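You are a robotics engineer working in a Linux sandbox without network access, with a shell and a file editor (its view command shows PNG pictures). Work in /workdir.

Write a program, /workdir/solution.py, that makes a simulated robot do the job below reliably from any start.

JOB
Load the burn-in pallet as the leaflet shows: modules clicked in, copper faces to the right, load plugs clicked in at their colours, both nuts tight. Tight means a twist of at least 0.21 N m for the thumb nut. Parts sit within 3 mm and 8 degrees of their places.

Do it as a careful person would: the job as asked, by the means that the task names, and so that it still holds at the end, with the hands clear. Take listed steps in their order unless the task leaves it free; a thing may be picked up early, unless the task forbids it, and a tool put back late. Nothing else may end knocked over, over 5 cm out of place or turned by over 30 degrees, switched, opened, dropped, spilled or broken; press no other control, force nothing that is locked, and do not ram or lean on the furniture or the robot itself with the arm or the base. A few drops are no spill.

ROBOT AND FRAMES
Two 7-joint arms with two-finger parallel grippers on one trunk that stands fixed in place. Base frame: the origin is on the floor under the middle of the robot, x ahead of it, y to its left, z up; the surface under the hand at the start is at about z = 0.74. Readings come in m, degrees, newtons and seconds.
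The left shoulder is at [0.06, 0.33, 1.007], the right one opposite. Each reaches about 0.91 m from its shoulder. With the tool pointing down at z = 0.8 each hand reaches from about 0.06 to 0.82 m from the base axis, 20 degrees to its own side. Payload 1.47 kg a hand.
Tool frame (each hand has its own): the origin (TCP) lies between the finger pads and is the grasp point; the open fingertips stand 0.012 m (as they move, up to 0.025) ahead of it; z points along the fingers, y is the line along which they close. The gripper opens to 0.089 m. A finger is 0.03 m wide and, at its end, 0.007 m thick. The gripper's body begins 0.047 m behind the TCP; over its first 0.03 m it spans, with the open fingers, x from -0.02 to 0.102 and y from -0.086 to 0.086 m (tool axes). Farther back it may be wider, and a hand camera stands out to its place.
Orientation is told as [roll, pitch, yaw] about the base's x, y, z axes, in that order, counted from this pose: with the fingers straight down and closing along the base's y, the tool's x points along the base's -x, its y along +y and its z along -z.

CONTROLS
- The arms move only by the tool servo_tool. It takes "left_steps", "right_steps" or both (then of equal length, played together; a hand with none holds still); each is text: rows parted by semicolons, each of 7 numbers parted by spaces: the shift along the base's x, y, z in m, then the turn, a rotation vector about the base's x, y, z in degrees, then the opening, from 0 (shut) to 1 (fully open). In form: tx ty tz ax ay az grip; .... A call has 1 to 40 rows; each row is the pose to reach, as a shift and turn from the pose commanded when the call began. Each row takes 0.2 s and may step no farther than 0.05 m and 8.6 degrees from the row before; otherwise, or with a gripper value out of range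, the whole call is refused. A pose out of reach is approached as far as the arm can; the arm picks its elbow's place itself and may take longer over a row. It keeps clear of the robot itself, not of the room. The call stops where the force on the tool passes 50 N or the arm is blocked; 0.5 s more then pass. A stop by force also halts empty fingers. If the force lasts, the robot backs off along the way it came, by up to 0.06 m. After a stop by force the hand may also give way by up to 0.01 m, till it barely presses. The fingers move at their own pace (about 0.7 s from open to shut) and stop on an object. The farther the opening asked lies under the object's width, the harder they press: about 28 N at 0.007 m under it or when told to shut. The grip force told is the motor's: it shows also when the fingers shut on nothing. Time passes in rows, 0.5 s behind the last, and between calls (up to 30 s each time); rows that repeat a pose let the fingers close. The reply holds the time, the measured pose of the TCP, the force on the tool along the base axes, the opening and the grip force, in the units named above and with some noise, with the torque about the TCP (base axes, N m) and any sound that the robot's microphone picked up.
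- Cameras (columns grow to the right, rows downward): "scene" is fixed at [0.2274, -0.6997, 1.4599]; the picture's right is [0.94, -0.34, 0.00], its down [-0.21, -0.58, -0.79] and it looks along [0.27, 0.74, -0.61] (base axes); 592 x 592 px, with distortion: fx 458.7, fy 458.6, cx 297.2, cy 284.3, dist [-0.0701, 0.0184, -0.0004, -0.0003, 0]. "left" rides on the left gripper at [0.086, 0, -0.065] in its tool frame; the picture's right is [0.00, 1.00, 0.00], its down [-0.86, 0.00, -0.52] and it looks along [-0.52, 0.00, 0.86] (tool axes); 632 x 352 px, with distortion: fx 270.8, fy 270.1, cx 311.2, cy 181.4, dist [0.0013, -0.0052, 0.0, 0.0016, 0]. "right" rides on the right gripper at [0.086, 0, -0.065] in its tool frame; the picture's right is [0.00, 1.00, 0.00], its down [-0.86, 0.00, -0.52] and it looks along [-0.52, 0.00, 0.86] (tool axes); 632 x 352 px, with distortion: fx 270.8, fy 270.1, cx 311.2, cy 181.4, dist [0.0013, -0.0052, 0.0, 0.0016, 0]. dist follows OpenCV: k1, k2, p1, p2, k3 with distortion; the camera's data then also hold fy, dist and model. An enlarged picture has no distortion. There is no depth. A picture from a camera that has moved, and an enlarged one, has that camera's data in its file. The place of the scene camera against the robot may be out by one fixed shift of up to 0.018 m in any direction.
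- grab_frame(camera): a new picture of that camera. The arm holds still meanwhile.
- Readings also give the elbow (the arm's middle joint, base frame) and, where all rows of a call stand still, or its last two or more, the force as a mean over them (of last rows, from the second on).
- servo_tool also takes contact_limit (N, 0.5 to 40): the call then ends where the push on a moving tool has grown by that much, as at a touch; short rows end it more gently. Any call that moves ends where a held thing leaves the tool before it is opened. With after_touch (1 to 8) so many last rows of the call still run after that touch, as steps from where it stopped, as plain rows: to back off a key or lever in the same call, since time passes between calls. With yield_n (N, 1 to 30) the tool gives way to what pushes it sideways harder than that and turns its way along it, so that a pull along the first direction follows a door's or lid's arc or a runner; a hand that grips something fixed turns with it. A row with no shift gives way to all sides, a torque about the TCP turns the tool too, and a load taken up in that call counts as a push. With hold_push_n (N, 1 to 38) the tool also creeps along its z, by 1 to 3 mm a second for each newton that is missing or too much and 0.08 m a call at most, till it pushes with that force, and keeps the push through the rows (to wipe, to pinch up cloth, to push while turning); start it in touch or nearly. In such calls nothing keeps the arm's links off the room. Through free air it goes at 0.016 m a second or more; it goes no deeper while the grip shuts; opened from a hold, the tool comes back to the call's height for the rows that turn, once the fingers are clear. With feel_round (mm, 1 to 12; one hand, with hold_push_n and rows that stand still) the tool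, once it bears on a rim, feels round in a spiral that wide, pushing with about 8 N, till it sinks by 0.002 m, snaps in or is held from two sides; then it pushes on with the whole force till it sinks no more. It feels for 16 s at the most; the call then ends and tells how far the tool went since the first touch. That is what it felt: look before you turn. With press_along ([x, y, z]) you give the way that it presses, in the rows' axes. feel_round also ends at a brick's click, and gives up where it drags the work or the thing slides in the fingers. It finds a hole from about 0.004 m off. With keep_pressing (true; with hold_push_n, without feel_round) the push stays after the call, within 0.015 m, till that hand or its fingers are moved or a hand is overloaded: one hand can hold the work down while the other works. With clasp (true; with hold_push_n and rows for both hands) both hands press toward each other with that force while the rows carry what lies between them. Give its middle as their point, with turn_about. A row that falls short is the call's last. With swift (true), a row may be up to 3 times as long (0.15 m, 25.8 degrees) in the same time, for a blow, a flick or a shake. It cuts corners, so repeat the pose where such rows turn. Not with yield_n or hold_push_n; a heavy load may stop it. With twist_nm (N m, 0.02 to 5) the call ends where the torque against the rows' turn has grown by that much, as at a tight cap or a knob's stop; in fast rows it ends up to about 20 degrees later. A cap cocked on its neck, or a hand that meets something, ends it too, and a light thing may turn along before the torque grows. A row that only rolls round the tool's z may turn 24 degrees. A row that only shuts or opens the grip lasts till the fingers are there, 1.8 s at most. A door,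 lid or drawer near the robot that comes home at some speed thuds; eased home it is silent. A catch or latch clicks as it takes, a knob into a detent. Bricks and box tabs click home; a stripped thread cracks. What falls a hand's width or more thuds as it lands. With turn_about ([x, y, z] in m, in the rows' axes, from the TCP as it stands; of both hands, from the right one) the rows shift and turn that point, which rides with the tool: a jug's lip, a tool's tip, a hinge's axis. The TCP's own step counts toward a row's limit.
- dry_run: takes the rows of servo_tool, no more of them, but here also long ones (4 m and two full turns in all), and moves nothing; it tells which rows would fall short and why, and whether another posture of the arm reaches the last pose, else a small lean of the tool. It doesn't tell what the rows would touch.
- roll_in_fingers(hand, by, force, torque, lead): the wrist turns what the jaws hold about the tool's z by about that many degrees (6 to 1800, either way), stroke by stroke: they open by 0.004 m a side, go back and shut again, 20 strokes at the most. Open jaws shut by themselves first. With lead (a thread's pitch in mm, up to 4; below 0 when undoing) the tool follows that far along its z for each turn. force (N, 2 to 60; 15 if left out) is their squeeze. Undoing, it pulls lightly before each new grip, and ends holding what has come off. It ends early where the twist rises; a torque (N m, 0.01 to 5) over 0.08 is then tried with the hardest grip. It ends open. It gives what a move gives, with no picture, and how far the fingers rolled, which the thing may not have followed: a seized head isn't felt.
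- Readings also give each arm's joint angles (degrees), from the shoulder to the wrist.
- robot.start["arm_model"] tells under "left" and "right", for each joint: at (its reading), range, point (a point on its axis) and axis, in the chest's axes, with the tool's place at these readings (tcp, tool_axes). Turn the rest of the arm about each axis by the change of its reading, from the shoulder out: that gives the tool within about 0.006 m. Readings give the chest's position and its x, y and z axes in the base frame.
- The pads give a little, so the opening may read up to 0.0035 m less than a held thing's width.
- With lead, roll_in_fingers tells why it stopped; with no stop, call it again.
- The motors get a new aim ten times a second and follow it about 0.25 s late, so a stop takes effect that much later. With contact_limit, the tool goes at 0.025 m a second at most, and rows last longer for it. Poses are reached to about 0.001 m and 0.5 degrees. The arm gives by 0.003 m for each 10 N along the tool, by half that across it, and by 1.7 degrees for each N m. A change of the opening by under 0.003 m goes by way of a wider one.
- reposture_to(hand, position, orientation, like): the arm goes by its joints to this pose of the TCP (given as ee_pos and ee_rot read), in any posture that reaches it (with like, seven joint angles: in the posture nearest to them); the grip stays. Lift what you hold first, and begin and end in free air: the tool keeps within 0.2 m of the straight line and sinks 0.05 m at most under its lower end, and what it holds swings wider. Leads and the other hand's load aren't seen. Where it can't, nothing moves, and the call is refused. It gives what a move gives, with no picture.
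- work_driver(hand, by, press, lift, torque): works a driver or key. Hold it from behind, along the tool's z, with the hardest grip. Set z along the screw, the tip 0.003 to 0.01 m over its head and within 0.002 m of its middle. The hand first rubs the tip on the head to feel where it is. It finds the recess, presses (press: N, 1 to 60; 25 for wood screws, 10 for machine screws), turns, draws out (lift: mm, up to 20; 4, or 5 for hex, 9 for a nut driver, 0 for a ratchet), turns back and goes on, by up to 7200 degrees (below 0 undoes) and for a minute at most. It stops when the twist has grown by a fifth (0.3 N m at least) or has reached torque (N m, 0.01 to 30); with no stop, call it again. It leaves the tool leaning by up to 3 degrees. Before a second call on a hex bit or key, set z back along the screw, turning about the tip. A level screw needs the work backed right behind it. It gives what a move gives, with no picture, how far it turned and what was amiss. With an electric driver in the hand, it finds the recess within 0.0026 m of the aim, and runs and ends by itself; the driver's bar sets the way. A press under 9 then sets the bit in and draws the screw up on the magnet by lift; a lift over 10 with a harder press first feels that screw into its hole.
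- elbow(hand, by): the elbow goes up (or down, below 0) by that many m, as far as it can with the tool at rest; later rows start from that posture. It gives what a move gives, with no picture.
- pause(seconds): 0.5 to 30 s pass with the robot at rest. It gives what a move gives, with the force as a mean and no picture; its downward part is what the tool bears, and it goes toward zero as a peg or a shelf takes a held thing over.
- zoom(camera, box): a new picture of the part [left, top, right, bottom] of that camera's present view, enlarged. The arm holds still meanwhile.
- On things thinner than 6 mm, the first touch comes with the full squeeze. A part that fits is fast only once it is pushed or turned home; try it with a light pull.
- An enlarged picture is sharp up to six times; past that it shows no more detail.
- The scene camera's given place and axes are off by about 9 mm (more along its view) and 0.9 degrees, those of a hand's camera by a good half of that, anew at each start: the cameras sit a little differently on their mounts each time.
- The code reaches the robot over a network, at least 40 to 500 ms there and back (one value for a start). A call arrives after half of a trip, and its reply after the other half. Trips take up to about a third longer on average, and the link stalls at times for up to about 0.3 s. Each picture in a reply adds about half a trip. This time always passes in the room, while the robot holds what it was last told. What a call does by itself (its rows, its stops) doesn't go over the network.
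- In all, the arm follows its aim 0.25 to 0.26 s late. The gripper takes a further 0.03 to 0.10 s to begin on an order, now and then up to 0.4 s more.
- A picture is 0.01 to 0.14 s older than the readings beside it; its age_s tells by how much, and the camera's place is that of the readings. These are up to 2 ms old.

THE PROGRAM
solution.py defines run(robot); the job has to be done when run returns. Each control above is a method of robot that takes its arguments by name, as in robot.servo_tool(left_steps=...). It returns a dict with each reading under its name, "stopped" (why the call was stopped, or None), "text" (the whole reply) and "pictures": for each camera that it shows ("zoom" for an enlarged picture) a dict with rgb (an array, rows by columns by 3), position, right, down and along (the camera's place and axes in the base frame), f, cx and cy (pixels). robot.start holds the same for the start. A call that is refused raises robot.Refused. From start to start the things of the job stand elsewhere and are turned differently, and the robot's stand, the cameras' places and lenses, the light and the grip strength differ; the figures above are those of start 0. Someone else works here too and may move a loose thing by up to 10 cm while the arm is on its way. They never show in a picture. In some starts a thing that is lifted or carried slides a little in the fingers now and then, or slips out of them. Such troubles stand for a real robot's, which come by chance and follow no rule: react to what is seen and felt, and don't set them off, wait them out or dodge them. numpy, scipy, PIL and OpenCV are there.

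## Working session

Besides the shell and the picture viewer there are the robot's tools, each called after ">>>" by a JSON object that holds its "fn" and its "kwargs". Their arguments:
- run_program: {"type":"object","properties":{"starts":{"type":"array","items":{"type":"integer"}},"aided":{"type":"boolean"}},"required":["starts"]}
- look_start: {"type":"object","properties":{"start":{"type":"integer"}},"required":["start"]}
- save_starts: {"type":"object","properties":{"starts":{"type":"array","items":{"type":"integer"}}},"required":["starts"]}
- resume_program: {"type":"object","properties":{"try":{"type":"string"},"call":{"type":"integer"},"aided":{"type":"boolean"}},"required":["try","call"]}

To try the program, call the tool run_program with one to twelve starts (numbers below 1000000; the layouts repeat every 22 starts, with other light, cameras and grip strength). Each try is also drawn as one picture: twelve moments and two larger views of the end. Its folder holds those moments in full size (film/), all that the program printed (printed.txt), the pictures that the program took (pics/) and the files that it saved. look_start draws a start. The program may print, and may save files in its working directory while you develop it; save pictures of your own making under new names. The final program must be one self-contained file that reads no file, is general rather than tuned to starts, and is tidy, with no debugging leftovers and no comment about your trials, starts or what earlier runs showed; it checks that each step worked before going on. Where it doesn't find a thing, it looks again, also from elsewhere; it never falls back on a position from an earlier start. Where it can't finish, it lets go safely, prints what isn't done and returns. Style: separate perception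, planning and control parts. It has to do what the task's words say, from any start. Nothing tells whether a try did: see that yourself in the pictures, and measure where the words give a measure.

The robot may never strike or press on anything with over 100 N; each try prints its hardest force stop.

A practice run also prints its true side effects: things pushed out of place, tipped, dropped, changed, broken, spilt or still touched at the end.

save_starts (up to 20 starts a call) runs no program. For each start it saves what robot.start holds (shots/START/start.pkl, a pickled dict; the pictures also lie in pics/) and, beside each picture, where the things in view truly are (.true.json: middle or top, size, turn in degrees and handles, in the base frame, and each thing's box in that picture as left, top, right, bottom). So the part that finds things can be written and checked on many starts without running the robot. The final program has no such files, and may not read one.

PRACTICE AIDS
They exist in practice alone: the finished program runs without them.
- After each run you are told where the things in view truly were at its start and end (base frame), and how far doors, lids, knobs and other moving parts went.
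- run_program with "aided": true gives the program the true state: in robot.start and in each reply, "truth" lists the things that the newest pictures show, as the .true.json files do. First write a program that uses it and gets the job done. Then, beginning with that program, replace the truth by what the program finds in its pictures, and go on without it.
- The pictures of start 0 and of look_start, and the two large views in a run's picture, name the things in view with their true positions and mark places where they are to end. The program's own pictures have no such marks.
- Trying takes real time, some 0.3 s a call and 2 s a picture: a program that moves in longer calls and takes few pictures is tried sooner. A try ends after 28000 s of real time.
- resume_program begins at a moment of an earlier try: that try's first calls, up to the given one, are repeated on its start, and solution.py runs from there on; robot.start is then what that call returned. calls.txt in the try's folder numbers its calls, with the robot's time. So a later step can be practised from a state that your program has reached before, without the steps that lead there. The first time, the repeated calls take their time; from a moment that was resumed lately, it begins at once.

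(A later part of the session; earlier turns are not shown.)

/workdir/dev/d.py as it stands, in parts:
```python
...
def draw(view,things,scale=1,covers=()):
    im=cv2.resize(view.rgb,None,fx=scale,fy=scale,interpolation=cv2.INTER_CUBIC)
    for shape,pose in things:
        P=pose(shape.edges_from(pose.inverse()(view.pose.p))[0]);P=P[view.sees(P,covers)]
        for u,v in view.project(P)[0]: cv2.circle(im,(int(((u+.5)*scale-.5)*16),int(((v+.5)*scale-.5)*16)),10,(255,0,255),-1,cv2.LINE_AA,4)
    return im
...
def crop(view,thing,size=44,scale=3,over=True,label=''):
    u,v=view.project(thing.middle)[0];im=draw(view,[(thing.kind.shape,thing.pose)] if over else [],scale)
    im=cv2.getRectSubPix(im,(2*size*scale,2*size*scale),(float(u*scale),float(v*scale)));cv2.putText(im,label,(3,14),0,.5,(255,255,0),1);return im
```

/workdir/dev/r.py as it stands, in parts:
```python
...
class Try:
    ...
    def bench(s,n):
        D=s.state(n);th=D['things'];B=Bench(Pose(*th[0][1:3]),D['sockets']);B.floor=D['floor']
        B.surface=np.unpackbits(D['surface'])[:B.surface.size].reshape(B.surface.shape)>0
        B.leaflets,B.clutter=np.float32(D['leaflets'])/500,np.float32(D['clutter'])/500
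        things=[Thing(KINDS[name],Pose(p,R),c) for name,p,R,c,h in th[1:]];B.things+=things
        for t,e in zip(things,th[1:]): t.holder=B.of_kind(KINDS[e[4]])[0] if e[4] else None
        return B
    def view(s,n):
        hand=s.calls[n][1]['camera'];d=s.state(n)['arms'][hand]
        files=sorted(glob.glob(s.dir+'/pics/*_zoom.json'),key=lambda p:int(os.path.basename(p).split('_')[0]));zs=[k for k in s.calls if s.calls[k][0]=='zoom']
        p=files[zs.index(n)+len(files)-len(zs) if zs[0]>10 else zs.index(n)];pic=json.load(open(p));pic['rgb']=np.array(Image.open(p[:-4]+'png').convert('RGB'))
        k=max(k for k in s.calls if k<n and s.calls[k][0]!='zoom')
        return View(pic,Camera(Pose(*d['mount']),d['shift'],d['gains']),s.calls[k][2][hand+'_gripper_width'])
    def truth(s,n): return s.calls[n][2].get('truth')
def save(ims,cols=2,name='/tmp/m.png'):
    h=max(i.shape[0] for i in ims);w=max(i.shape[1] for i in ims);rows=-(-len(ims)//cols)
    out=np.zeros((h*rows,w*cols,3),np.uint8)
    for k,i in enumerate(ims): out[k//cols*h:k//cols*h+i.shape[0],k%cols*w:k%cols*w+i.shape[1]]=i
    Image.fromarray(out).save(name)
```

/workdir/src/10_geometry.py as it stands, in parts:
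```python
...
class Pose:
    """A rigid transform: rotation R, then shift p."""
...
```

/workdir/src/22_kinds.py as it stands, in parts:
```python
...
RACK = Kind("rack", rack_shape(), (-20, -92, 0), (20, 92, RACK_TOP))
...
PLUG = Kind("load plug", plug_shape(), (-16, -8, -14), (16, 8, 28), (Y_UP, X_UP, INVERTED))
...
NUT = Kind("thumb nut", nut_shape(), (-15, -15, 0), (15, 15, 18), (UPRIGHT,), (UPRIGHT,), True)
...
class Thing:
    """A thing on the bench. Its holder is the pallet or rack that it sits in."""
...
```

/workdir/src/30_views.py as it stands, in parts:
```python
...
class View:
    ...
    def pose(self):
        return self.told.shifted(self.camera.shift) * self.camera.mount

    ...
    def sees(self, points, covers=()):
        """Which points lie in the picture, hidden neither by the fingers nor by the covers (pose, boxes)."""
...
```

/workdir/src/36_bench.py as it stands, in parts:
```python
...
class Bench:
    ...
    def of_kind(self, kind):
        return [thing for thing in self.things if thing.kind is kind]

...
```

```bash
cd /workdir && cat src/56_handler.py src/58_job.py dev/harness.py dev/build.py dev/r.py dev/d.py dev/ed.py
```

```text
# =============================================================================
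# Control: handling a part
# =============================================================================

AS_PLANNED = 0.004
SEATED = 0.002
TIGHTENING_TORQUE = 0.3


class Handler:
    """Picks parts up, and puts them into their seats or down on the bench."""

    def __init__(self, mover, scout):
        self.mover, self.scout = mover, scout
        self.tightened = {}

    @property
    def bench(self):
        return self.mover.bench

    @property
    def arm(self):
        return self.mover.arm

    def run(self, thing, carry, x):
        """Do one carry, toward the seat at x."""
        if not self.take_hold(thing, carry):
            return
        if carry.use == "slide":
            self.slide(carry)
            return
        self.mover.rise(0.02)
        if carry.use == "fit":
            self.fit(carry.place, x)
        else:
            self.set_down(carry.place)

    def take_hold(self, thing, carry):
        """Shut the fingers on a part; False if it lies too far from where the carry was planned for."""
        mover, before = self.mover, thing.pose
        if thing.kind is BAR:
            self.scout.sight(thing, self.scout.look_round(thing.middle, 2))
        arm = mover.use(carry.hand)
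        arm.opening = carry.pick.opening
        mover.hover(thing.pose * before.inverse() * carry.pick.tool)
        self.scout.sight(thing, [arm.look()])
        if farthest_move(thing.kind, before, thing.pose) > AS_PLANNED:
            return False
        part, tool = (thing.pose * before.inverse() * pose for pose in (carry.pick.part, carry.pick.tool))
        arm.creep([tool.raised(arm.target.p[2] - tool.p[2]), *(tool.raised(FINE * k) for k in (3, 2, 1, 0))])
        if arm.pose.p[2] > tool.p[2] + 0.0035:
            mover.rise()
            raise Mishap(f"the hand met something on its way to the {thing}", thing.middle)
        arm.set_fingers(0.0)
        view = arm.look()
        held = squared_by_pads(carry.grasp.inverse(), view.tool.inverse() * part)
        if abs(arm.width - carry.width) > 0.003:
            arm.set_fingers(carry.pick.opening)
            mover.rise()
            raise Mishap(f"the fingers missed the {thing}", thing.middle)
        thing.holder = None
        mover.load = Load(thing, arm.width, held, view)
        return True

    def look_at_load(self):
        """Take a picture, and note how the load has slid in the fingers; returns the picture."""
        load, view = self.mover.load, self.arm.look()
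        self.mover.check_load()
        return view

    def line_up(self, stop, x=None):
        """Hover over a stop, on the bench or in the seat at x; returns it as load and pallet now are."""
        mover, load, pallet = self.mover, self.mover.load, self.bench.pallet
        kind = load.thing.kind
        for _ in range(5):
            before = pallet.pose
            mover.hover(stop.tool, HOVER if x is None else (FITTINGS[kind].entry + 10) * MM)
            view = self.look_at_load()
            if x is not None and not self.bench.follow_pallet([view]):
                self.scout.find_pallet()
            part = pallet.pose * before.inverse() * stop.part
            tool = part * load.held.inverse()
            if farthest_move(kind, stop.tool * load.held, part) < AS_PLANNED and tool.gap(stop.tool)[1] < 3:
                return Stop(part, tool, stop.opening, 0)
            planner = Planner(self.bench, load.thing)
            site = planner.site(part) if x is None else planner.seat(x)
            stop = site.stop_for(self.arm.hand, load.held.inverse(), load.width)
            if not stop:
                break
        raise Mishap(f"the {load.thing} cannot be put down as it is held", load.thing.middle)

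    def let_go(self, opening, pose, holder=None):
        thing, self.mover.load = self.mover.load.thing, None
        thing.pose, thing.holder = pose, holder
        self.arm.set_fingers(opening)
        self.mover.rise(HOVER)

    def set_down(self, stop):
        arm, load = self.arm, self.mover.load
        stop = self.line_up(stop)
        arm.creep([stop.tool.raised(arm.target.p[2] - stop.tool.p[2]), *(stop.tool.raised(FINE * k) for k in range(3, -3, -1))])
        self.mover.check_load()
        if arm.pose.p[2] > stop.tool.p[2] + 0.006:
            self.mover.rise(HOVER)
            raise Mishap(f"the {load.thing} met something on its way down", stop.part.p)
        self.let_go(stop.opening, stop.part)

    def slide(self, carry):
        shift = carry.place.part.p - carry.pick.part.p
        arm, thing = self.arm, self.mover.load.thing
        start = arm.target
        arm.creep([start.raised(0.001), start.raised(0.001).shifted(shift), start.shifted(shift)], force=8.0)
        self.let_go(carry.place.opening, thing.pose.shifted((arm.target.p - start.p) * (1, 1, 0)))

    def fit(self, stop, x):
        thing = self.mover.load.thing
        fitting = FITTINGS[thing.kind]
        for _ in range(3):
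            stop = self.line_up(stop, x)
            if self.insert(stop.tool, fitting):
                if thing.kind is NUT:
                    self.screw_on(stop, x)
                else:
                    self.let_go(stop.opening, stop.part, self.bench.pallet)
                self.check_seated(thing)
                return
            self.mover.rise(fitting.entry * MM)
        raise Mishap(f"the {thing} does not go in", thing.middle)

    def insert(self, tool, fitting):
        """Lower the load into its seat, feeling for the way in where it bears on a rim; True once it is home."""
        arm, clicks, entry = self.arm, self.arm.clicks, fitting.entry * MM

        def height():
            self.mover.check_load()
            return arm.pose.p[2] - tool.p[2]

        def is_home():
            return height() < 2 * SEATED and arm.clicks > clicks if fitting.clicks else height() < SEATED

        way = [entry + FINE * k for k in range(3, -3, -1) if entry + FINE * k > 3 * FINE] + [FINE * k for k in range(3, -3, -1)]
        arm.creep([tool.raised(level) for level in (arm.target.p[2] - tool.p[2], *way)])
        for _ in range(3):
            if is_home():
                break
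            if height() < SEATED:
                arm.press(fitting.push, rows=8)
                return arm.clicks > clicks or self.is_fast()
            before = height()
            arm.press(fitting.push, feel_round=4)
            if not is_home() and height() > SEATED:
                arm.creep([arm.target.raised(level - height()) for level in way if level < height()])
            if height() > before - 0.001:
                break
        return is_home()

    def is_fast(self):
        """Try the load with a light pull."""
        start = self.arm.target
        held_back = not self.arm.creep([start.raised(0.001 * k) for k in range(1, 7)], force=2.5)
        self.arm.creep([start])
        return held_back

    def tighten(self, turns):
        """Turn the nut between the fingers until it is tight, by so many turns at most; True if it got tight."""
        left = 360.0 * turns
        while left > 30:
            rolled, tight = self.arm.roll(min(left, 1800), TIGHTENING_TORQUE)
            left -= max(rolled, 90)
            if tight:
                return True
        return False

    def screw_on(self, stop, x):
        arm, nut, pallet = self.arm, self.mover.load.thing, self.bench.pallet
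        way = FITTINGS[NUT].z - TIGHT_NUT_Z
        tight = self.tighten(way / THREAD_PITCH + 2)
        self.tightened[nut] = arm.hand, pallet.pose.inverse() * stop.tool.raised(-way * MM), stop.opening
        self.let_go(stop.opening, stop.part.raised(-way * MM), pallet)

    def retighten(self, nut):
        """Try a seated nut again; True if it is tight."""
        hand, tool, opening = self.tightened[nut]
        arm, pallet = self.mover.use(hand), self.bench.pallet
        arm.opening = opening
        for _ in range(2):
            self.mover.hover(pallet.pose * tool)
            if self.bench.follow_pallet([arm.look()]):
                break
            self.scout.find_pallet()
        tool = pallet.pose * tool
        tight = arm.creep([tool.raised(arm.target.p[2] - tool.p[2]), *(tool.raised(FINE * k) for k in (3, 2, 1, 0))])
        tight = tight and self.tighten(2)
        self.mover.rise(HOVER)
        return tight

    def check_seated(self, thing):
        if not (self.bench.shows(thing, [self.arm.look()]) or self.bench.shows(thing, self.scout.look_round(thing.middle))):
            self.bench.forget(thing)
            raise Mishap(f"the {thing} is not in its seat", thing.middle)

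    def free_hand(self):
        """Put whatever is held down on the bare bench."""
        mover = self.mover
        for _ in range(3):
            load = mover.load
            stop = load and Planner(self.bench, load.thing).set_down(self.arm.hand, load.held.inverse(), load.width)
            if stop:
                try:
                    self.set_down(stop)
                except Mishap:
                    continue
# =============================================================================
# Control: the job
# =============================================================================

SPARE_ATTEMPTS = 12


class Job:
    """The steps of the leaflet, in their order."""

    def __init__(self, robot):
        self.mover = Mover(robot)
        self.scout = Scout(self.mover)
        self.handler = Handler(self.mover, self.scout)
        self.tight = set()

    @property
    def bench(self):
        return self.mover.bench

    def do(self):
        for arm in self.mover.arms.values():
            arm.jump(PARKED[arm.hand])
        self.scout.survey()
        for kind in PARTS:
            self.load_all(kind)
        self.tight = {nut for nut in self.bench.of_kind(NUT) if self.handler.retighten(nut)}

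    def load_all(self, kind):
        mishap = None
        for _ in range(2 * PARTS[kind] + SPARE_ATTEMPTS):
            try:
                if mishap:
                    self.handler.free_hand()
                    self.scout.refresh(mishap.where)
                    mishap = None
                if not self.bench.empty_seats(kind):
                    return
                self.advance(kind)
            except Mishap as trouble:
                mishap = trouble
        raise Stuck(str(mishap or f"a {kind.name} cannot be brought to its seat"))

    def advance(self, kind):
        """Bring a part into the next seat, or nearer to it."""
        if not next_seat(self.bench, kind)[1] and not self.scout.find(lambda: next_seat(self.bench, kind)[1]):
            raise Stuck(f"a {kind.name} was not found")
        x, things = next_seat(self.bench, kind)
        plan = plan_next(self.bench, things, x)
        if not plan:
            raise Mishap(f"the {things[0]} cannot be reached", things[0].middle)
        self.handler.run(*plan, x)

    def not_done(self):
        if not self.bench:
            return ["everything"]
        left = [f"{len(self.bench.empty_seats(kind))} x {kind.name}" for kind in PARTS if self.bench.empty_seats(kind)]
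        return left + ["tightening the nuts"] * (len(self.tight) < PARTS[NUT])

    def finish(self):
        self.handler.free_hand()
        self.mover.park()


def run(robot):
    job = Job(robot)
    try:
        job.do()
    except (Stuck, Mishap, robot.Refused) as trouble:
        print(f"Stopped: {trouble}.")
    job.finish()
    print(f"Not done: {', '.join(job.not_done())}." if job.not_done() else "The pallet is loaded.")


# ---- development harness (not part of the final program) ----
import os as _os, pickle as _pickle, time as _time, traceback as _tb, functools as _ft
np.set_printoptions(precision=1, suppress=True, linewidth=220)
_KINDS = {k.name: k for k in (PALLET, RACK, *PARTS)}


def _f(v):
    if isinstance(v, Pose): return 'P(%s y%.1f t%.1f)' % (' '.join('%.1f' % x for x in v.p * 1e3), split_rotation(v.R)[1] if v.R[2, 2] < 0 else v.yaw, min(tilt_of(v.R), 180 - tilt_of(v.R)))
    if isinstance(v, Thing): return '%s@%s' % (v, _f(v.pose))
    if isinstance(v, Stop): return 'Stop(%s o%.0f L%d)' % (_f(v.tool), v.opening * 1e3, v.lean)
    if isinstance(v, Carry): return 'Carry(%s %s w%.0f c%.1f %s %s)' % (v.use, v.hand, v.width * 1e3, v.cost, _f(v.pick), _f(v.place))
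    if isinstance(v, Kind): return v.name
    if isinstance(v, (float, np.floating)): return '%.3f' % v
    if isinstance(v, np.ndarray): return str(v * 1e3) if v.size < 5 else 'arr'
    if isinstance(v, (list, tuple)): return '[%s]' % ' '.join(map(_f, v)) if len(v) < 4 else '[%d]' % len(v)
    if isinstance(v, (str, int, bool, np.bool_, np.integer)) or v is None: return str(v)
    return '.'


def _d(a, b, about=np.zeros(3)):
    return 'd%s r%s' % ((b(about) - a(about)) * 1e3, rotation_vector(b.R @ a.R.T))


class _Spy:
    def __init__(s, robot):
        s.r, s.start, s.Refused, s.n, s.t = robot, robot.start, robot.Refused, 0, 0
        s.f, s.rec, s.truth, s.job, s.t0 = open('log.txt', 'w'), open('replies.pkl', 'wb'), [], None, _time.time()

    def log(s, *a): print(*a, file=s.f, flush=True)

    def __getattr__(s, name):
        def call(**kw):
            s.n += 1
            try: r = getattr(s.r, name)(**kw)
            except s.Refused as e:
                s.log('  #%d %s REFUSED %s' % (s.n, name, e)); raise
            _pickle.dump((s.n, name, kw, {k: v for k, v in r.items() if k not in ('pictures', 'arm_model')}), s.rec); s.rec.flush()
            if r.get('truth'): s.truth = r['truth']
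            h = kw.get('hand') or kw.get('camera') or ('left' if 'left_steps' in kw else 'right')
            if name == 'zoom': s.log('  #%d zoom %s' % (s.n, h[0])); return r
            s.t = r['time_s']
            rows = kw.get(h + '_steps', '').count(';') + 1
            opts = ' '.join('%s=%s' % (k[:7], v) for k, v in kw.items() if k in ('contact_limit', 'hold_push_n', 'feel_round', 'by', 'twist_nm'))
            more = [l[:150] for l in r['text'].split('\n') if not l.startswith(('left_', 'right_', 'chest', 'time_s', 'left joints', 'right joints', 'stops so far', 'truth'))]
            more = [l.replace('the force on the tool changed by as much as was asked; the commanded pose now lies on the row\'s line, as far along as the tool got', 'TOUCH')[:130] for l in more]
            s.log('  #%d %.0fs %s %s n%d %s' % (s.n, s.t, name[:5], h[0], rows, opts), np.array(r[h + '_ee_pos']) * 1e3, r[h + '_ee_rot'], 'F', np.array(r.get(h + '_mean force') or r[h + '_force']), 'w%.1f' % (r[h + '_gripper_width'] * 1e3), 'q', np.int32(r[h + '_joint angles']) if name[:5] == 'repos' or rows > 12 else '', more or '')
            return r
        return call


def _state(job):
    B, m = job.bench, job.mover
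    return dict(floor=B.floor, sockets=B.sockets, surface=np.packbits(B.surface), leaflets=np.uint8(B.leaflets * 500), clutter=np.uint8(B.clutter * 500 + .5),
                things=[(x.kind.name, x.pose.p, x.pose.R, x.colour, x.holder and x.holder.kind.name) for x in B.things], active=m.arm and m.arm.hand,
                arms={h: dict(mount=(a.camera.mount.p, a.camera.mount.R), shift=a.camera.shift, gains=a.camera.gains, aim=(a.aim.p, a.aim.R), doubt=a.doubt, opening=a.opening, offsets=a.offsets) for h, a in m.arms.items()})


def _restore(job, D):
    th, m = D['things'], job.mover
    B = m.bench = Bench(Pose(*th[0][1:3]), D['sockets']); B.floor = D['floor']
    B.surface = np.unpackbits(D['surface'])[:B.surface.size].reshape(B.surface.shape) > 0
    B.leaflets, B.clutter = np.float32(D['leaflets']) / 500, np.float32(D['clutter']) / 500
    things = [Thing(_KINDS[name], Pose(p, R), c) for name, p, R, c, h in th[1:]]
    B.things += things
    for t, e in zip(things, th[1:]): t.holder = B.of_kind(_KINDS[e[4]])[0] if e[4] else None
    for h, a in m.arms.items():
        d = D['arms'][h]; a.camera.mount, a.camera.shift, a.camera.gains = Pose(*d['mount']), d['shift'], d['gains']
        a.aim, a.doubt, a.opening, a.offsets = Pose(*d['aim']), d['doubt'], d['opening'], d['offsets']
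    m.arm = D['active'] and m.arms[D['active']]


def _trace(spy, owner, name, after=None):
    fn = owner[name] if isinstance(owner, dict) else getattr(owner, name)

    @_ft.wraps(fn)
    def traced(*a, **kw):
        t0, args = _time.process_time(), a if isinstance(owner, dict) else a[1:]
        text = ' '.join(_f(v) for v in args)
        if after is None: spy.log('>', name, text)
        try: r = fn(*a, **kw)
        except (Mishap, Stuck) as e:
            if not hasattr(e, 'told'): e.told = 1; spy.log('!! MISHAP', e, _f(getattr(e, 'where', None)))
            raise
        if after: 
            more = after(r, *a)
            if more is not None: spy.log('  =', name, more, 'cpu%.1f' % (_time.process_time() - t0))
        return r
    owner.__setitem__(name, traced) if isinstance(owner, dict) else setattr(owner, name, traced)


_real_run = run


def run(robot):
    spy, G = _Spy(robot), globals()
    spy.n = DEV.get('call', 0) if robot.start['time_s'] > 0 else 0

    def truth_of(kind, pose):
        near = [(np.linalg.norm((pose(kind.middle) - t['centre'])[:2]), i) for i, t in enumerate(spy.truth) if kind.name in t['name']]
        if not near or min(near)[0] > .12: return ''
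        t = spy.truth[min(near)[1]]
        return 'truth-est %s yaw %s tilt %s' % ((t['centre'] - pose(kind.middle)) * 1e3, t.get('yaw'), t.get('tilt'))
    for owner, names in ((Handler, ('run', 'take_hold', 'fit', 'set_down', 'slide', 'screw_on', 'retighten', 'free_hand', 'is_fast')), (Scout, ('survey', 'refresh', 'find', 'find_pallet', 'look_round')), (Mover, ('park',))):
        for name in names: _trace(spy, owner, name)
    _trace(spy, G, 'calibrate', lambda r, g, c, o: '%s mount %s' % (_f(r), _d(Pose(), c[0].camera.mount)))
    _trace(spy, G, 'plan_next', lambda r, *a: _f(a[2]))
    def load_spy(r, h):
        L = h.mover.load
        _pickle.dump(dict(kind=L.thing.kind.name, held=(L.held.p, L.held.R)), open('load_%d.pkl' % spy.n, 'wb'))
        return '%s %s' % (L.thing, truth_of(L.thing.kind, r.tool * L.held))
    _trace(spy, Handler, 'look_at_load', load_spy)
    _trace(spy, G, 'squared_by_pads', lambda r, planned, actual: 'actual %s kept %s' % (_d(planned, actual), _d(planned, r)))
    _trace(spy, Handler, 'insert', lambda r, h, tool, f: '%s off %s clicks %d' % (r, (h.bench.pallet.pose.R.T @ (h.arm.pose.p - tool.p)) * 1e3, h.arm.clicks))
    _trace(spy, Handler, 'tighten', lambda r, *a: r)
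    _trace(spy, Bench, 'search', lambda r, B, *a: 'missing %s found %s' % ([k.name for k in B.missing()], ' '.join('%s:%.2f%s' % (t.kind.name[-4:], m, '*' * (t in B.things)) for m, t in sorted(r, key=lambda e: -e[0]) if m > .3)))
    last = {}
    settle, follow = G['refit'], Bench.follow_pallet
    def settle_spy(*a, **kw):
        last['fit'] = settle(*a, **kw); last['from'] = a[1]; return last['fit']
    G['refit'] = settle_spy
    told = lambda r, B, t, v, *a: '%s %s views %d match %.2f %s %s' % (t, r, len(v), last['fit'][1], _d(last['from'], last['fit'][0], t.kind.middle), truth_of(t.kind, last['fit'][0]))
    _trace(spy, Bench, 'confirm', told); _trace(spy, Bench, 'shows', told)
    def follow_spy(B, views):
        before = B.pallet.pose; r = follow(B, views); c = B.covers(B.pallet)
        spy.log('  = follow_pallet', r, _d(before, B.pallet.pose), 'sup %.2f n %d' % (edge_support(PALLET.shape, B.pallet.pose, views, c), sum(s.count for s in scan_edges(PALLET.shape, B.pallet.pose, views, MM, c))))
        return r
    Bench.follow_pallet = follow_spy
    advance, do = Job.advance, Job.do
    def advance_spy(job, kind):
        spy.log('== ADVANCE', kind.name, 'call', spy.n, 't %.0f real %.0f cpu %.0f' % (spy.t, _time.time() - spy.t0, _time.process_time()))
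        _pickle.dump(_state(job), open('state_%d.pkl' % spy.n, 'wb'))
        DEV['count'] = DEV.get('count', 0) + 1
        if kind.name == DEV.get('until') or DEV['count'] > DEV.get('most', 999): raise Stuck('dev stop')
        return advance(job, kind)
    Job.advance = advance_spy
    if robot.start['time_s'] > 0:
        Scout.survey = lambda self: None
        def do_resumed(job):
            _restore(job, _pickle.load(open('/workdir/runs/%s/state_%d.pkl' % (DEV['try'], DEV['call']), 'rb')))
            replies = open('/workdir/runs/%s/replies.pkl' % DEV['try'], 'rb')
            while True:
                n, name, kw, r = _pickle.load(replies)
                if name != 'zoom':
                    for a in job.mover.arms.values(): a.reply = r
                if n >= DEV['call']: break
            jump, Arm.jump = Arm.jump, lambda *a: setattr(Arm, 'jump', jump) if a[0].hand == 'right' else None
            do(job)
        Job.do = do_resumed
        if 'left_ee_pos' not in robot.start: spy.start = dict(robot.start, **{h + k: v for h in SHOULDER for k, v in (('_ee_pos', [0, 0, 0]), ('_ee_rot', [0, 0, 0]))})
    try: _real_run(spy)
    except Exception:
        spy.log(_tb.format_exc()); print('CRASH', _tb.format_exc()[-600:])
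    spy.log('== END t %.0f real %.0f cpu %.0f' % (spy.t, _time.time() - spy.t0, _time.process_time()))
"""build.py [final | key=value ...]: joins the source parts into solution.py (with the harness unless final)."""
import glob,sys
text='\n\n'.join(open(f).read().rstrip()+'\n' for f in sorted(glob.glob('/workdir/src/*.py')))
if sys.argv[1:]!=['final']:
    dev={k:int(v) if v.isdigit() else v for k,v in (a.split('=') for a in sys.argv[1:])}
    text="import os; os.environ['OPENBLAS_NUM_THREADS']='1'\n"+text+'\nDEV=%r\n'%dev+open('/workdir/dev/harness.py').read()
open('/workdir/solution.py','w').write(text); print(text.count('\n'),'lines')
"""Offline access to a try's recorded calls (development)."""
from d import *
import glob,json,os
from PIL import Image
class Try:
    def __init__(s,name):
        s.dir=glob.glob('/workdir/runs/%s'%name)[0]; s.calls={}
        f=open(s.dir+'/replies.pkl','rb')
        try:
            while True: n,name,kw,r=pickle.load(f); s.calls[n]=(name,kw,r)
        except (EOFError,pickle.UnpicklingError): pass
        s.states=sorted(int(p.split('_')[-1][:-4]) for p in glob.glob(s.dir+'/state_*.pkl'))
    def state(s,n):
        k=max([k for k in s.states if k<=n] or s.states[:1]); return pickle.load(open(s.dir+'/state_%d.pkl'%k,'rb'))
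    def bench(s,n):
        D=s.state(n);th=D['things'];B=Bench(Pose(*th[0][1:3]),D['sockets']);B.floor=D['floor']
        B.surface=np.unpackbits(D['surface'])[:B.surface.size].reshape(B.surface.shape)>0
        B.leaflets,B.clutter=np.float32(D['leaflets'])/500,np.float32(D['clutter'])/500
        things=[Thing(KINDS[name],Pose(p,R),c) for name,p,R,c,h in th[1:]];B.things+=things
        for t,e in zip(things,th[1:]): t.holder=B.of_kind(KINDS[e[4]])[0] if e[4] else None
        return B
    def view(s,n):
        hand=s.calls[n][1]['camera'];d=s.state(n)['arms'][hand]
        files=sorted(glob.glob(s.dir+'/pics/*_zoom.json'),key=lambda p:int(os.path.basename(p).split('_')[0]));zs=[k for k in s.calls if s.calls[k][0]=='zoom']
        p=files[zs.index(n)+len(files)-len(zs) if zs[0]>10 else zs.index(n)];pic=json.load(open(p));pic['rgb']=np.array(Image.open(p[:-4]+'png').convert('RGB'))
        k=max(k for k in s.calls if k<n and s.calls[k][0]!='zoom')
        return View(pic,Camera(Pose(*d['mount']),d['shift'],d['gains']),s.calls[k][2][hand+'_gripper_width'])
    def truth(s,n): return s.calls[n][2].get('truth')
def save(ims,cols=2,name='/tmp/m.png'):
    h=max(i.shape[0] for i in ims);w=max(i.shape[1] for i in ims);rows=-(-len(ims)//cols)
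    out=np.zeros((h*rows,w*cols,3),np.uint8)
    for k,i in enumerate(ims): out[k//cols*h:k//cols*h+i.shape[0],k%cols*w:k%cols*w+i.shape[1]]=i
    Image.fromarray(out).save(name)
"""Offline data access (development)."""
import sys,pickle,time; sys.path.insert(0,'/workdir/dev')
from load import load
load(globals())
from sheet import sheet
def data(n):
    S=pickle.load(open('/workdir/data/shots%d.pkl'%n,'rb'));T=pickle.load(open('/workdir/data/truth%d.pkl'%n,'rb'))
    cams={h:Camera() for h in('left','right')}
    return [View(s,cams[s['cam']],.0888) for s in S],T,cams
def draw(view,things,scale=1,covers=()):
    im=cv2.resize(view.rgb,None,fx=scale,fy=scale,interpolation=cv2.INTER_CUBIC)
    for shape,pose in things:
        P=pose(shape.edges_from(pose.inverse()(view.pose.p))[0]);P=P[view.sees(P,covers)]
        for u,v in view.project(P)[0]: cv2.circle(im,(int(((u+.5)*scale-.5)*16),int(((v+.5)*scale-.5)*16)),10,(255,0,255),-1,cv2.LINE_AA,4)
    return im
def calibrated(n):
    V,T,cams=data(n);r,m=pickle.load(open('/workdir/data/cal.pkl','rb'))[n]
    for h in cams: cams[h].mount=Pose(*m[h])
    return V,T,cams,Pose(*r[0]).toward(Pose(*r[1]),.5)
def prepared(n):
    V,T,cams,P=calibrated(n);r,m=pickle.load(open('/workdir/data/cal.pkl','rb'))[n]
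    for i,h in enumerate(cams): cams[h].shift=P.p-r[i][0]; balance_white(V[10*i:10*i+6])
    return V,T,cams,P
KINDS={k.name:k for k in (PALLET,RACK,*PARTS)}
def bench_of(n):
    D=pickle.load(open('/workdir/data/bench%d.pkl'%n,'rb'));th=D['things']
    B=Bench(Pose(*th[0][1:3]),D['sockets']);B.surface,B.leaflets,B.clutter=D['surface'],D['leaflets'],D['clutter']
    for name,p,R,c,h in th[1:]: B.things.append(Thing(KINDS[name],Pose(p,R),c,B.of_kind(RACK)[0] if h else None))
    return B
def crop(view,thing,size=44,scale=3,over=True,label=''):
    u,v=view.project(thing.middle)[0];im=draw(view,[(thing.kind.shape,thing.pose)] if over else [],scale)
    im=cv2.getRectSubPix(im,(2*size*scale,2*size*scale),(float(u*scale),float(v*scale)));cv2.putText(im,label,(3,14),0,.5,(255,255,0),1);return im
"""Small text-editing helpers (development)."""
def sub(f,a,b):
    f='/workdir/'+f;s=open(f).read(); assert s.count(a)==1,(f,s.count(a),a); open(f,'w').write(s.replace(a,b))
def between(f,a,b,new):
    f='/workdir/'+f;s=open(f).read(); assert s.count(a)==1,(f,s.count(a),a); i=s.index(a); j=s.index(b,i+1) if b else len(s); open(f,'w').write(s[:i]+new+s[j:])
```

```bash
cd /workdir && ls runs runs/017_start4 | head -80 && cat runs/017_start4/printed.txt | tail -20; grep -n "MISHAP\|ADVANCE\|search\|END" runs/017_start4/log.txt | cut -c1-260 | head -60
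```

```text
runs:
002_start0
003_start0
004_start0
004_start3
005_start22
006_start22
007_start22
008_start22
009_start22
010_start22
011_start1
011_start2
011_start3
011_start4
011_start5
011_start6
012_start0
012_start10
012_start11
012_start12
012_start13
012_start14
012_start15
012_start16
012_start17
012_start7
012_start8
012_start9
013_start18
013_start19
014_start16
014_start4
015_start3
015_start4
016_start0
016_start3
017_start0
017_start1
017_start2
017_start3
017_start4
017_start5

runs/017_start4:
calls.txt
film
film.png
load_108.pkl
load_118.pkl
load_128.pkl
load_155.pkl
load_56.pkl
load_92.pkl
log.txt
pics
printed.txt
replies.pkl
solution.py
state_133.pkl
state_145.pkl
state_160.pkl
state_183.pkl
state_204.pkl
state_325.pkl
state_365.pkl
state_46.pkl
state_485.pkl
state_499.pkl
state_513.pkl
state_61.pkl
state_626.pkl
state_81.pkl
state_97.pkl
Stopped: a power module was not found.
Not done: 1 x power module, 5 x heat sink, 5 x load plug, 2 x sleeve, 1 x locking bar, 2 x thumb nut, tightening the nuts.
53:  = search missing ['load plug', 'thumb nut'] found  bar:0.91* sink:0.88* sink:0.87* rack:0.86* sink:0.85* dule:0.84* sink:0.83* eeve:0.83* dule:0.83* sink:0.81* dule:0.81* dule:0.80* dule:0.80* plug:0.78* plug:0.75*  nut:0.75* eeve:0.70*  bar:0.70 plug:0.6
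54:== ADVANCE power module call 46 t 89 real 250 cpu 51
80:== ADVANCE power module call 61 t 156 real 332 cpu 54
95:!! MISHAP the power module slipped out of the fingers [582.5 200.8 878.1]
117:  = search missing ['power module', 'load plug', 'thumb nut'] found plug:0.53 plug:0.47 plug:0.36 plug:0.34 plug:0.34 plug:0.33 plug:0.31 dule:0.30 dule:0.30 plug:0.30 cpu3.6
118:== ADVANCE power module call 81 t 211 real 407 cpu 60
145:== ADVANCE power module call 97 t 255 real 475 cpu 61
198:== ADVANCE power module call 133 t 369 real 702 cpu 63
221:  = search missing ['power module', 'load plug', 'thumb nut'] found plug:0.40 plug:0.38 plug:0.35 dule:0.32 dule:0.31 plug:0.30 plug:0.30 cpu7.5
222:== ADVANCE power module call 145 t 430 real 819 cpu 113
248:== ADVANCE power module call 160 t 475 real 879 cpu 113
264:  = search missing ['power module', 'load plug', 'thumb nut'] found plug:0.42 plug:0.42 plug:0.42 plug:0.41 plug:0.41 plug:0.40 plug:0.32 plug:0.30 cpu5.4
275:  = search missing ['load plug', 'thumb nut'] found dule:0.52* plug:0.46 dule:0.44 plug:0.44 plug:0.42 dule:0.42 plug:0.41 plug:0.39 plug:0.35 plug:0.35 plug:0.33 plug:0.32 plug:0.31 cpu6.6
289:  = search missing ['power module', 'load plug', 'thumb nut'] found plug:0.40 plug:0.39 plug:0.38 plug:0.36 plug:0.35 cpu4.5
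290:== ADVANCE power module call 183 t 554 real 1007 cpu 150
302:  = search missing ['power module', 'load plug', 'thumb nut'] found dule:0.45 dule:0.41 plug:0.38 plug:0.36 plug:0.34 plug:0.33 plug:0.32 plug:0.30 cpu5.8
313:  = search missing ['load plug', 'thumb nut'] found dule:0.56* plug:0.44 plug:0.42 plug:0.39 plug:0.38 plug:0.36 plug:0.35 plug:0.35 plug:0.34 plug:0.33 dule:0.33 plug:0.33 plug:0.31 plug:0.30 cpu6.3
327:  = search missing ['power module', 'load plug', 'thumb nut'] found plug:0.49 dule:0.46 plug:0.45  nut:0.42 plug:0.41 plug:0.40 plug:0.37 plug:0.35 plug:0.32 plug:0.31 plug:0.30  nut:0.30 cpu5.8
328:== ADVANCE power module call 204 t 634 real 1125 cpu 189
340:  = search missing ['power module', 'load plug', 'thumb nut'] found plug:0.40 plug:0.36 plug:0.35 plug:0.34  nut:0.33  nut:0.33 dule:0.32 dule:0.32 plug:0.31 plug:0.31 cpu5.1
351:  = search missing ['power module', 'load plug', 'thumb nut'] found plug:0.46 dule:0.45  nut:0.43 plug:0.40 plug:0.38 plug:0.37 dule:0.36 plug:0.32 cpu4.3
364:  = search missing ['power module', 'load plug'] found  nut:0.79* plug:0.45 plug:0.40 dule:0.33 cpu3.9
377:  = search missing ['power module', 'load plug'] found plug:0.45 plug:0.40 plug:0.38 plug:0.37 plug:0.36 plug:0.30 cpu3.4
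394:  = search missing ['power module', 'load plug'] found plug:0.54 plug:0.40 plug:0.38 plug:0.37 plug:0.35 plug:0.34 plug:0.33 plug:0.32 plug:0.31 plug:0.30 plug:0.30 cpu3.4
408:  = search missing ['power module', 'load plug'] found plug:0.45 plug:0.39 plug:0.38 plug:0.38 plug:0.37 plug:0.34 plug:0.33 plug:0.33 plug:0.33 plug:0.33 plug:0.32 plug:0.31 cpu4.0
420:  = search missing ['power module', 'load plug'] found plug:0.41 plug:0.41 plug:0.36 plug:0.35 plug:0.32 cpu6.7
433:  = search missing ['power module', 'load plug'] found dule:0.59 dule:0.57 dule:0.54 plug:0.34 plug:0.34 plug:0.32 plug:0.30 cpu4.8
454:  = search missing ['power module', 'load plug'] found plug:0.40 plug:0.32 cpu5.4
472:  = search missing ['power module', 'load plug'] found plug:0.40 plug:0.34 plug:0.32 dule:0.30 cpu3.7
518:  = search missing ['load plug'] found dule:0.53* dule:0.51 plug:0.48 plug:0.42 plug:0.40 plug:0.40 dule:0.39 plug:0.36 plug:0.36 plug:0.36 plug:0.33 dule:0.32 cpu15.4
526:!! MISHAP the power module is not where it was [ 520.1 -451.2  784.4]
541:  = search missing ['power module', 'load plug'] found dule:0.33 plug:0.31 plug:0.31 cpu5.1
542:== ADVANCE power module call 325 t 968 real 1638 cpu 277
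554:  = search missing ['power module', 'load plug'] found plug:0.39 plug:0.38 plug:0.36 plug:0.35 plug:0.33 plug:0.32 plug:0.31 plug:0.30 plug:0.30 cpu5.3
566:  = search missing ['power module', 'load plug'] found plug:0.40 plug:0.39 dule:0.39 dule:0.38 plug:0.38 plug:0.36 plug:0.35 plug:0.31 dule:0.31 plug:0.30 dule:0.30 dule:0.30 cpu4.7
583:  = search missing ['power module', 'load plug'] found plug:0.54 plug:0.39 plug:0.39 plug:0.36 plug:0.36 dule:0.34 plug:0.33 plug:0.33 plug:0.33 plug:0.32 plug:0.31 cpu4.3
597:  = search missing ['load plug'] found dule:0.51* plug:0.49 plug:0.44 plug:0.38 plug:0.38 plug:0.38 plug:0.37 plug:0.37 plug:0.36 plug:0.33 plug:0.32 plug:0.31 plug:0.30 cpu3.7
611:  = search missing ['power module', 'load plug'] found plug:0.47 dule:0.43 plug:0.43 dule:0.43 plug:0.38 plug:0.38 plug:0.32 plug:0.31 plug:0.31 cpu6.6
612:== ADVANCE power module call 365 t 1098 real 1846 cpu 323
624:  = search missing ['power module', 'load plug'] found plug:0.36 plug:0.35 plug:0.34 plug:0.32 plug:0.32 dule:0.30 dule:0.30 cpu4.2
635:  = search missing ['power module', 'load plug'] found dule:0.46 dule:0.43 plug:0.43 plug:0.40 plug:0.39 plug:0.36 dule:0.36 cpu4.6
648:  = search missing ['power module', 'load plug'] found dule:0.33 dule:0.31 cpu5.4
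665:  = search missing ['power module'] found plug:0.56 plug:0.51* plug:0.48 plug:0.44 plug:0.36 plug:0.34 plug:0.34 plug:0.33 plug:0.33 plug:0.31 dule:0.31 cpu3.8
680:  = search missing ['power module'] found  cpu2.5
691:  = search missing ['power module'] found  cpu2.5
704:  = search missing ['power module'] found dule:0.42 cpu2.9
716:  = search missing ['power module'] found  cpu2.5
733:  = search missing ['power module'] found  cpu3.3
780:  = search missing ['power module', 'load plug'] found plug:0.43 plug:0.41 plug:0.38 plug:0.35 plug:0.35 plug:0.33 plug:0.32 dule:0.31 dule:0.31 plug:0.31 cpu16.8
792:  = search missing ['power module', 'load plug'] found plug:0.44 plug:0.38 plug:0.37 plug:0.34 plug:0.34 plug:0.33 cpu4.8
803:  = search missing ['load plug'] found dule:0.56* dule:0.47 plug:0.45 plug:0.43 plug:0.42 plug:0.40 plug:0.38 plug:0.38 plug:0.37 plug:0.36 plug:0.31 cpu6.1
817:  = search missing ['power module', 'load plug'] found plug:0.38 plug:0.38 plug:0.37 plug:0.37 plug:0.35 plug:0.34 plug:0.31 cpu5.2
818:== ADVANCE power module call 485 t 1451 real 2417 cpu 434
830:  = search missing ['load plug'] found dule:0.54* plug:0.45 plug:0.44 plug:0.43 plug:0.40 plug:0.38 plug:0.38 plug:0.38 plug:0.37 plug:0.35 plug:0.33 plug:0.32 cpu6.2
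844:  = search missing ['power module', 'load plug'] found plug:0.53 plug:0.45 plug:0.42 plug:0.42 dule:0.41 plug:0.40 plug:0.39 plug:0.36 plug:0.36 plug:0.34 plug:0.34 plug:0.31 cpu4.4
845:== ADVANCE power module call 499 t 1512 real 2521 cpu 466
857:  = search missing ['load plug'] found dule:0.62* dule:0.61 plug:0.46 dule:0.46 plug:0.43 plug:0.41 plug:0.39 plug:0.39 plug:0.37 plug:0.37 plug:0.36 plug:0.34 plug:0.34 plug:0.31 dule:0.30 cpu6.3
871:  = search missing ['power module', 'load plug'] found plug:0.43 plug:0.38 plug:0.36 plug:0.34 plug:0.34 plug:0.34 plug:0.32 cpu4.2
872:== ADVANCE power module call 513 t 1575 real 2636 cpu 502
885:  = search missing ['power module', 'load plug'] found plug:0.43 plug:0.42 plug:0.39 dule:0.38 dule:0.35 plug:0.35 plug:0.33 plug:0.30 cpu4.2
```

View /workdir/start0/pics/000_scene.png

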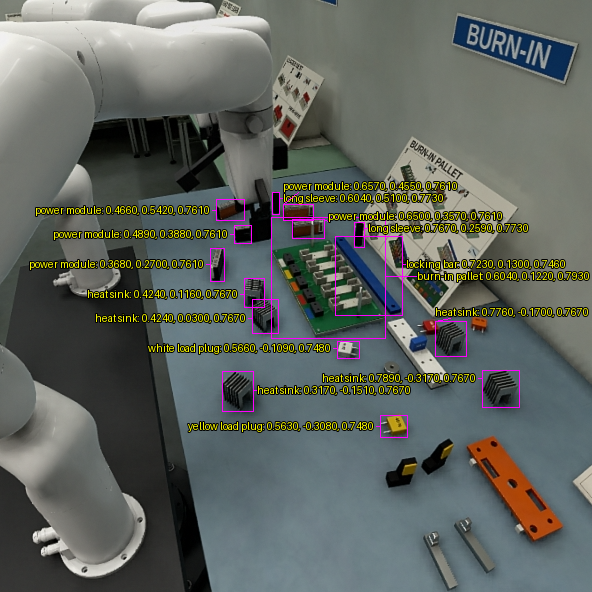

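```bash
cd /workdir && sed -n 53p runs/017_start4/log.txt; cat > dev/u1.py <<'E'
from r import *
T=Try('017_start4')
B=T.bench(46)
for t in B.things: print(t, np.round(t.middle,3), t.holder)
B2=T.bench(626)
for t in B2.things:
    if t.kind in (PLUG,NUT): print('late',t, np.round(t.middle,3), t.holder)
zs=[k for k in T.calls if T.calls[k][0]=='zoom' and k<46]
print(zs)
V=[T.view(k) for k in zs[:12]]
save([draw(v,[(t.kind.shape,t.pose) for t in B.things if t.kind in (PLUG,NUT)]) for v in V],3)
E
cd dev && python3 u1.py
```

```text
  = search missing ['load plug', 'thumb nut'] found  bar:0.91* sink:0.88* sink:0.87* rack:0.86* sink:0.85* dule:0.84* sink:0.83* eeve:0.83* dule:0.83* sink:0.81* dule:0.81* dule:0.80* dule:0.80* plug:0.78* plug:0.75*  nut:0.75* eeve:0.70*  bar:0.70 plug:0.69* eeve:0.52 rack:0.49 eeve:0.46  bar:0.46  bar:0.44 plug:0.43 rack:0.42 plug:0.39  nut:0.35 rack:0.35 plug:0.34 plug:0.33 plug:0.32 plug:0.32 plug:0.31  nut:0.30 cpu38.1
pallet [0.585 0.106 0.746] None
locking bar [0.756 0.034 0.745] None
heat sink [ 0.543 -0.23   0.766] None
heat sink [ 0.705 -0.359  0.766] None
rack [ 0.698 -0.214  0.75 ] None
heat sink [ 0.445 -0.356  0.766] None
power module [0.422 0.272 0.76 ] None
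heat sink [ 0.798 -0.193  0.766] None
sleeve [0.581 0.312 0.772] None
power module [0.552 0.47  0.76 ] None
heat sink [0.421 0.163 0.766] None
power module [0.652 0.42  0.76 ] None
power module [0.71  0.287 0.76 ] None
power module [0.428 0.391 0.76 ] None
blue load plug [ 0.799 -0.294  0.747] None
red load plug [ 0.63  -0.158  0.747] None
thumb nut [0.849 0.354 0.748] None
sleeve [0.642 0.485 0.772] None
yellow load plug [ 0.567 -0.122  0.747] None
white load plug [ 0.698 -0.177  0.767] rack
late blue load plug [ 0.799 -0.294  0.747] None
late red load plug [ 0.63  -0.158  0.747] None
late thumb nut [0.849 0.354 0.748] None
late yellow load plug [ 0.567 -0.123  0.747] None
late white load plug [ 0.698 -0.176  0.767] rack
late thumb nut [ 0.444 -0.251  0.748] None
[4, 6, 8, 10, 12, 14, 18, 20, 22, 24, 26, 28, 30, 32, 34, 36, 40, 42, 44]
```

View /tmp/m.png

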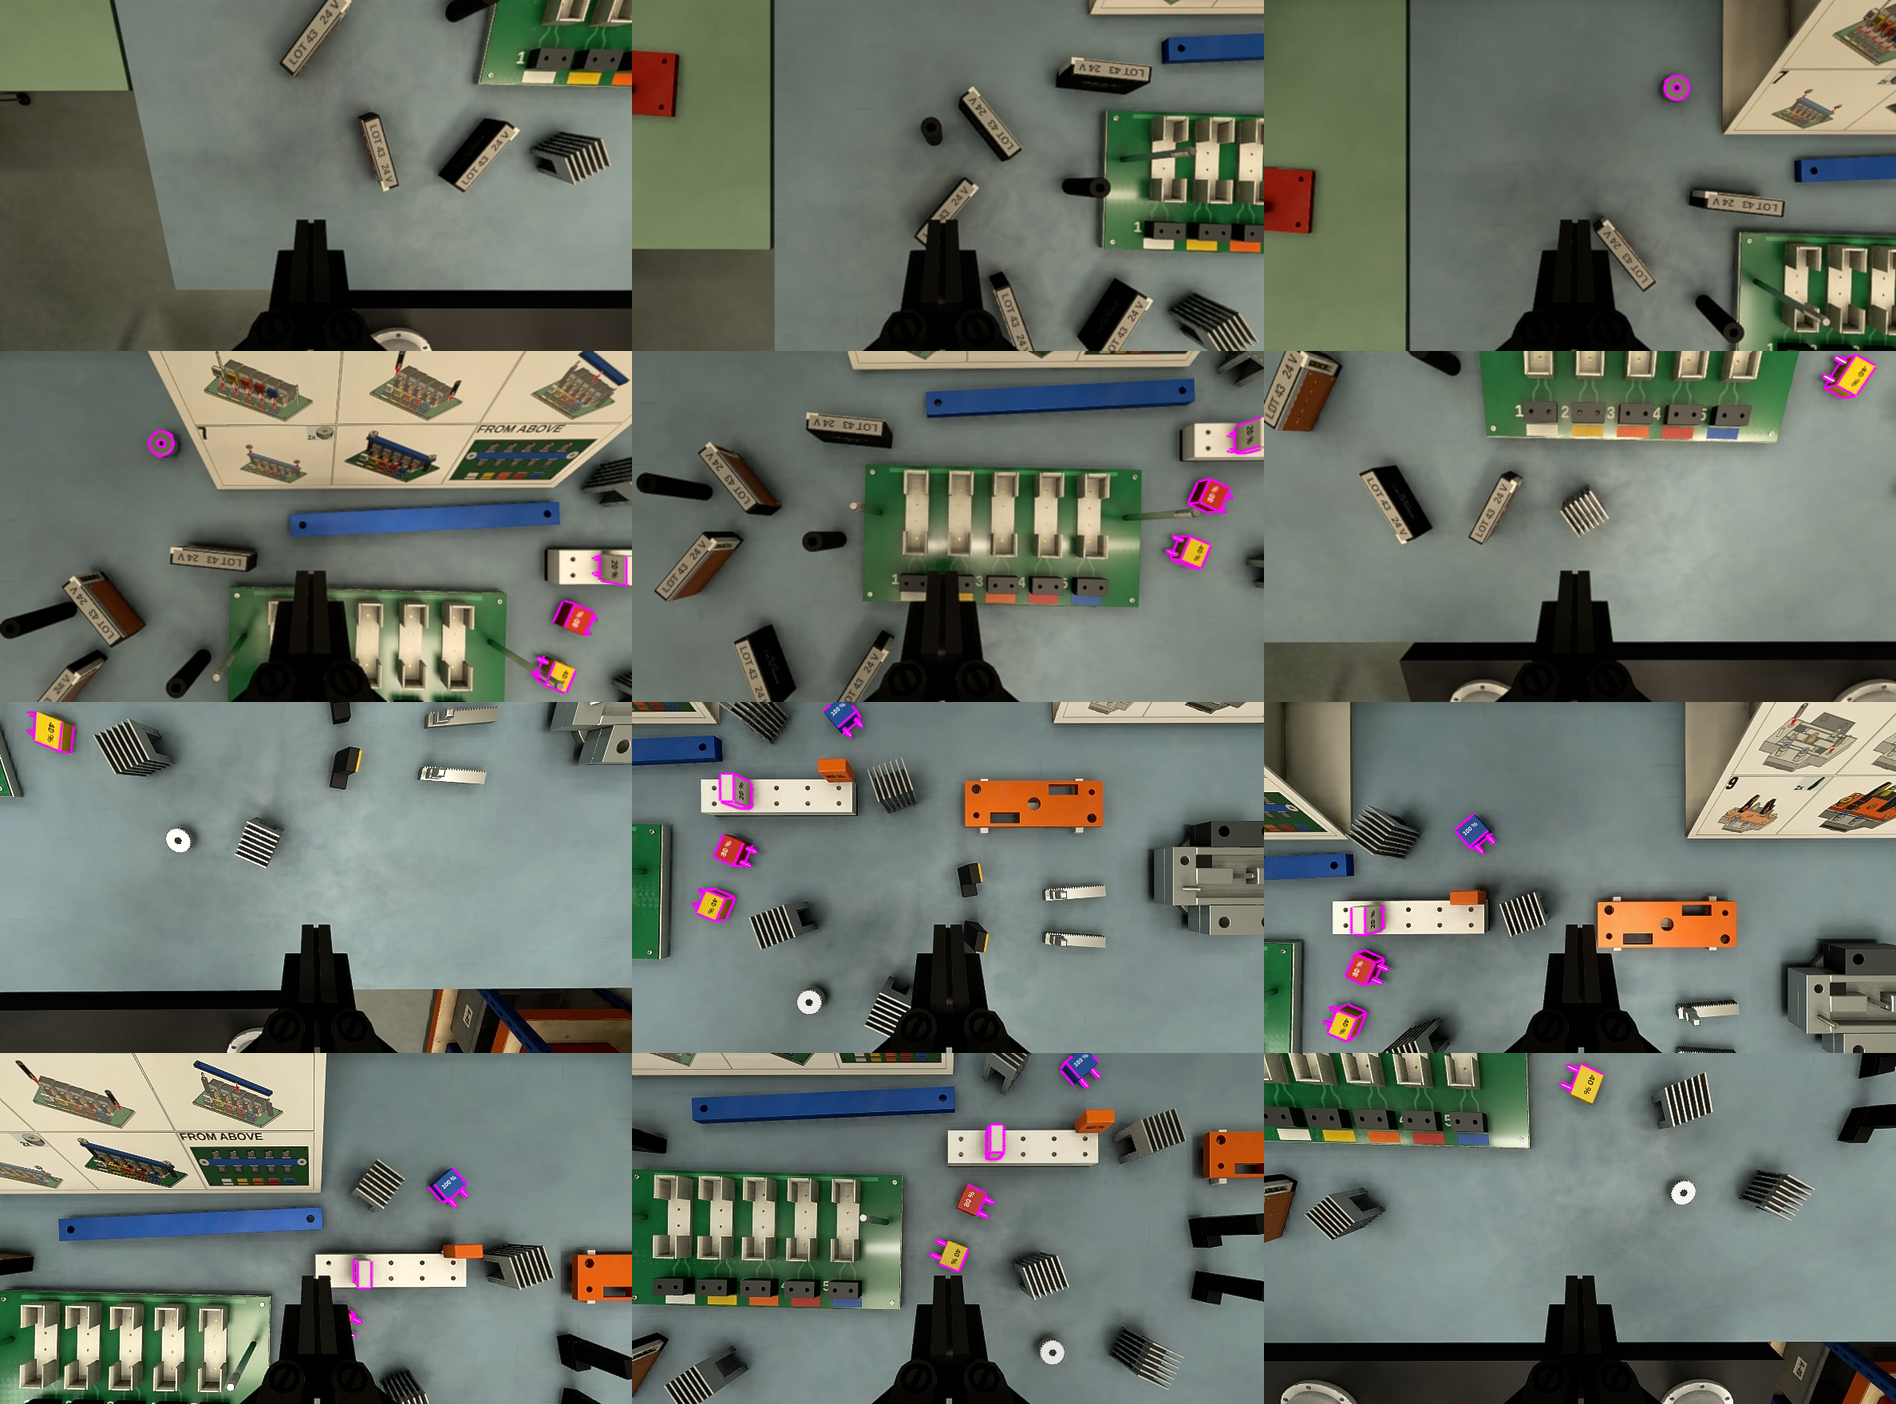

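```bash
cd /workdir && cat > dev/u2.py <<'E'
from r import *
T=Try('017_start4')
B=T.bench(46)
zs=[k for k in T.calls if T.calls[k][0]=='zoom']
rack=B.of_kind(RACK)[0]
pt=rack.pose(np.array([0,0,0.03]))
print(rack.pose.p,rack.pose.yaw)
ims=[]
P=np.array([.72,-.29,.78])
V=[(k,T.view(k)) for k in zs]
V=[(k,v) for k,v in V if v.sees(P[None])[0]]
V.sort(key=lambda kv:np.linalg.norm(kv[1].pose.p-P))
for k,v in V[:12]:
    ims.append(crop(v,Thing(PLUG,Pose(P)),size=50,scale=4,over=False,label=str(k)))
save(ims,4)
for k in sorted(T.calls):
    tr=T.truth(k)
    if tr:
        for t in tr:
            if 'orange' in t['name'] or 'rack' in t['name']: print(k,t); 
        
E
cd dev && python3 u2.py | head -8; ls /workdir/shots/4 /workdir/shots/4/pics 2>/dev/null
```

```text
[ 0.6982 -0.2143  0.7394] 0.05722468409062194
/workdir/shots/4:
pics
start.pkl

/workdir/shots/4/pics:
000_left.json
000_left.png
000_left.true.json
000_right.json
000_right.png
000_right.true.json
000_scene.json
000_scene.png
000_scene.true.json
```

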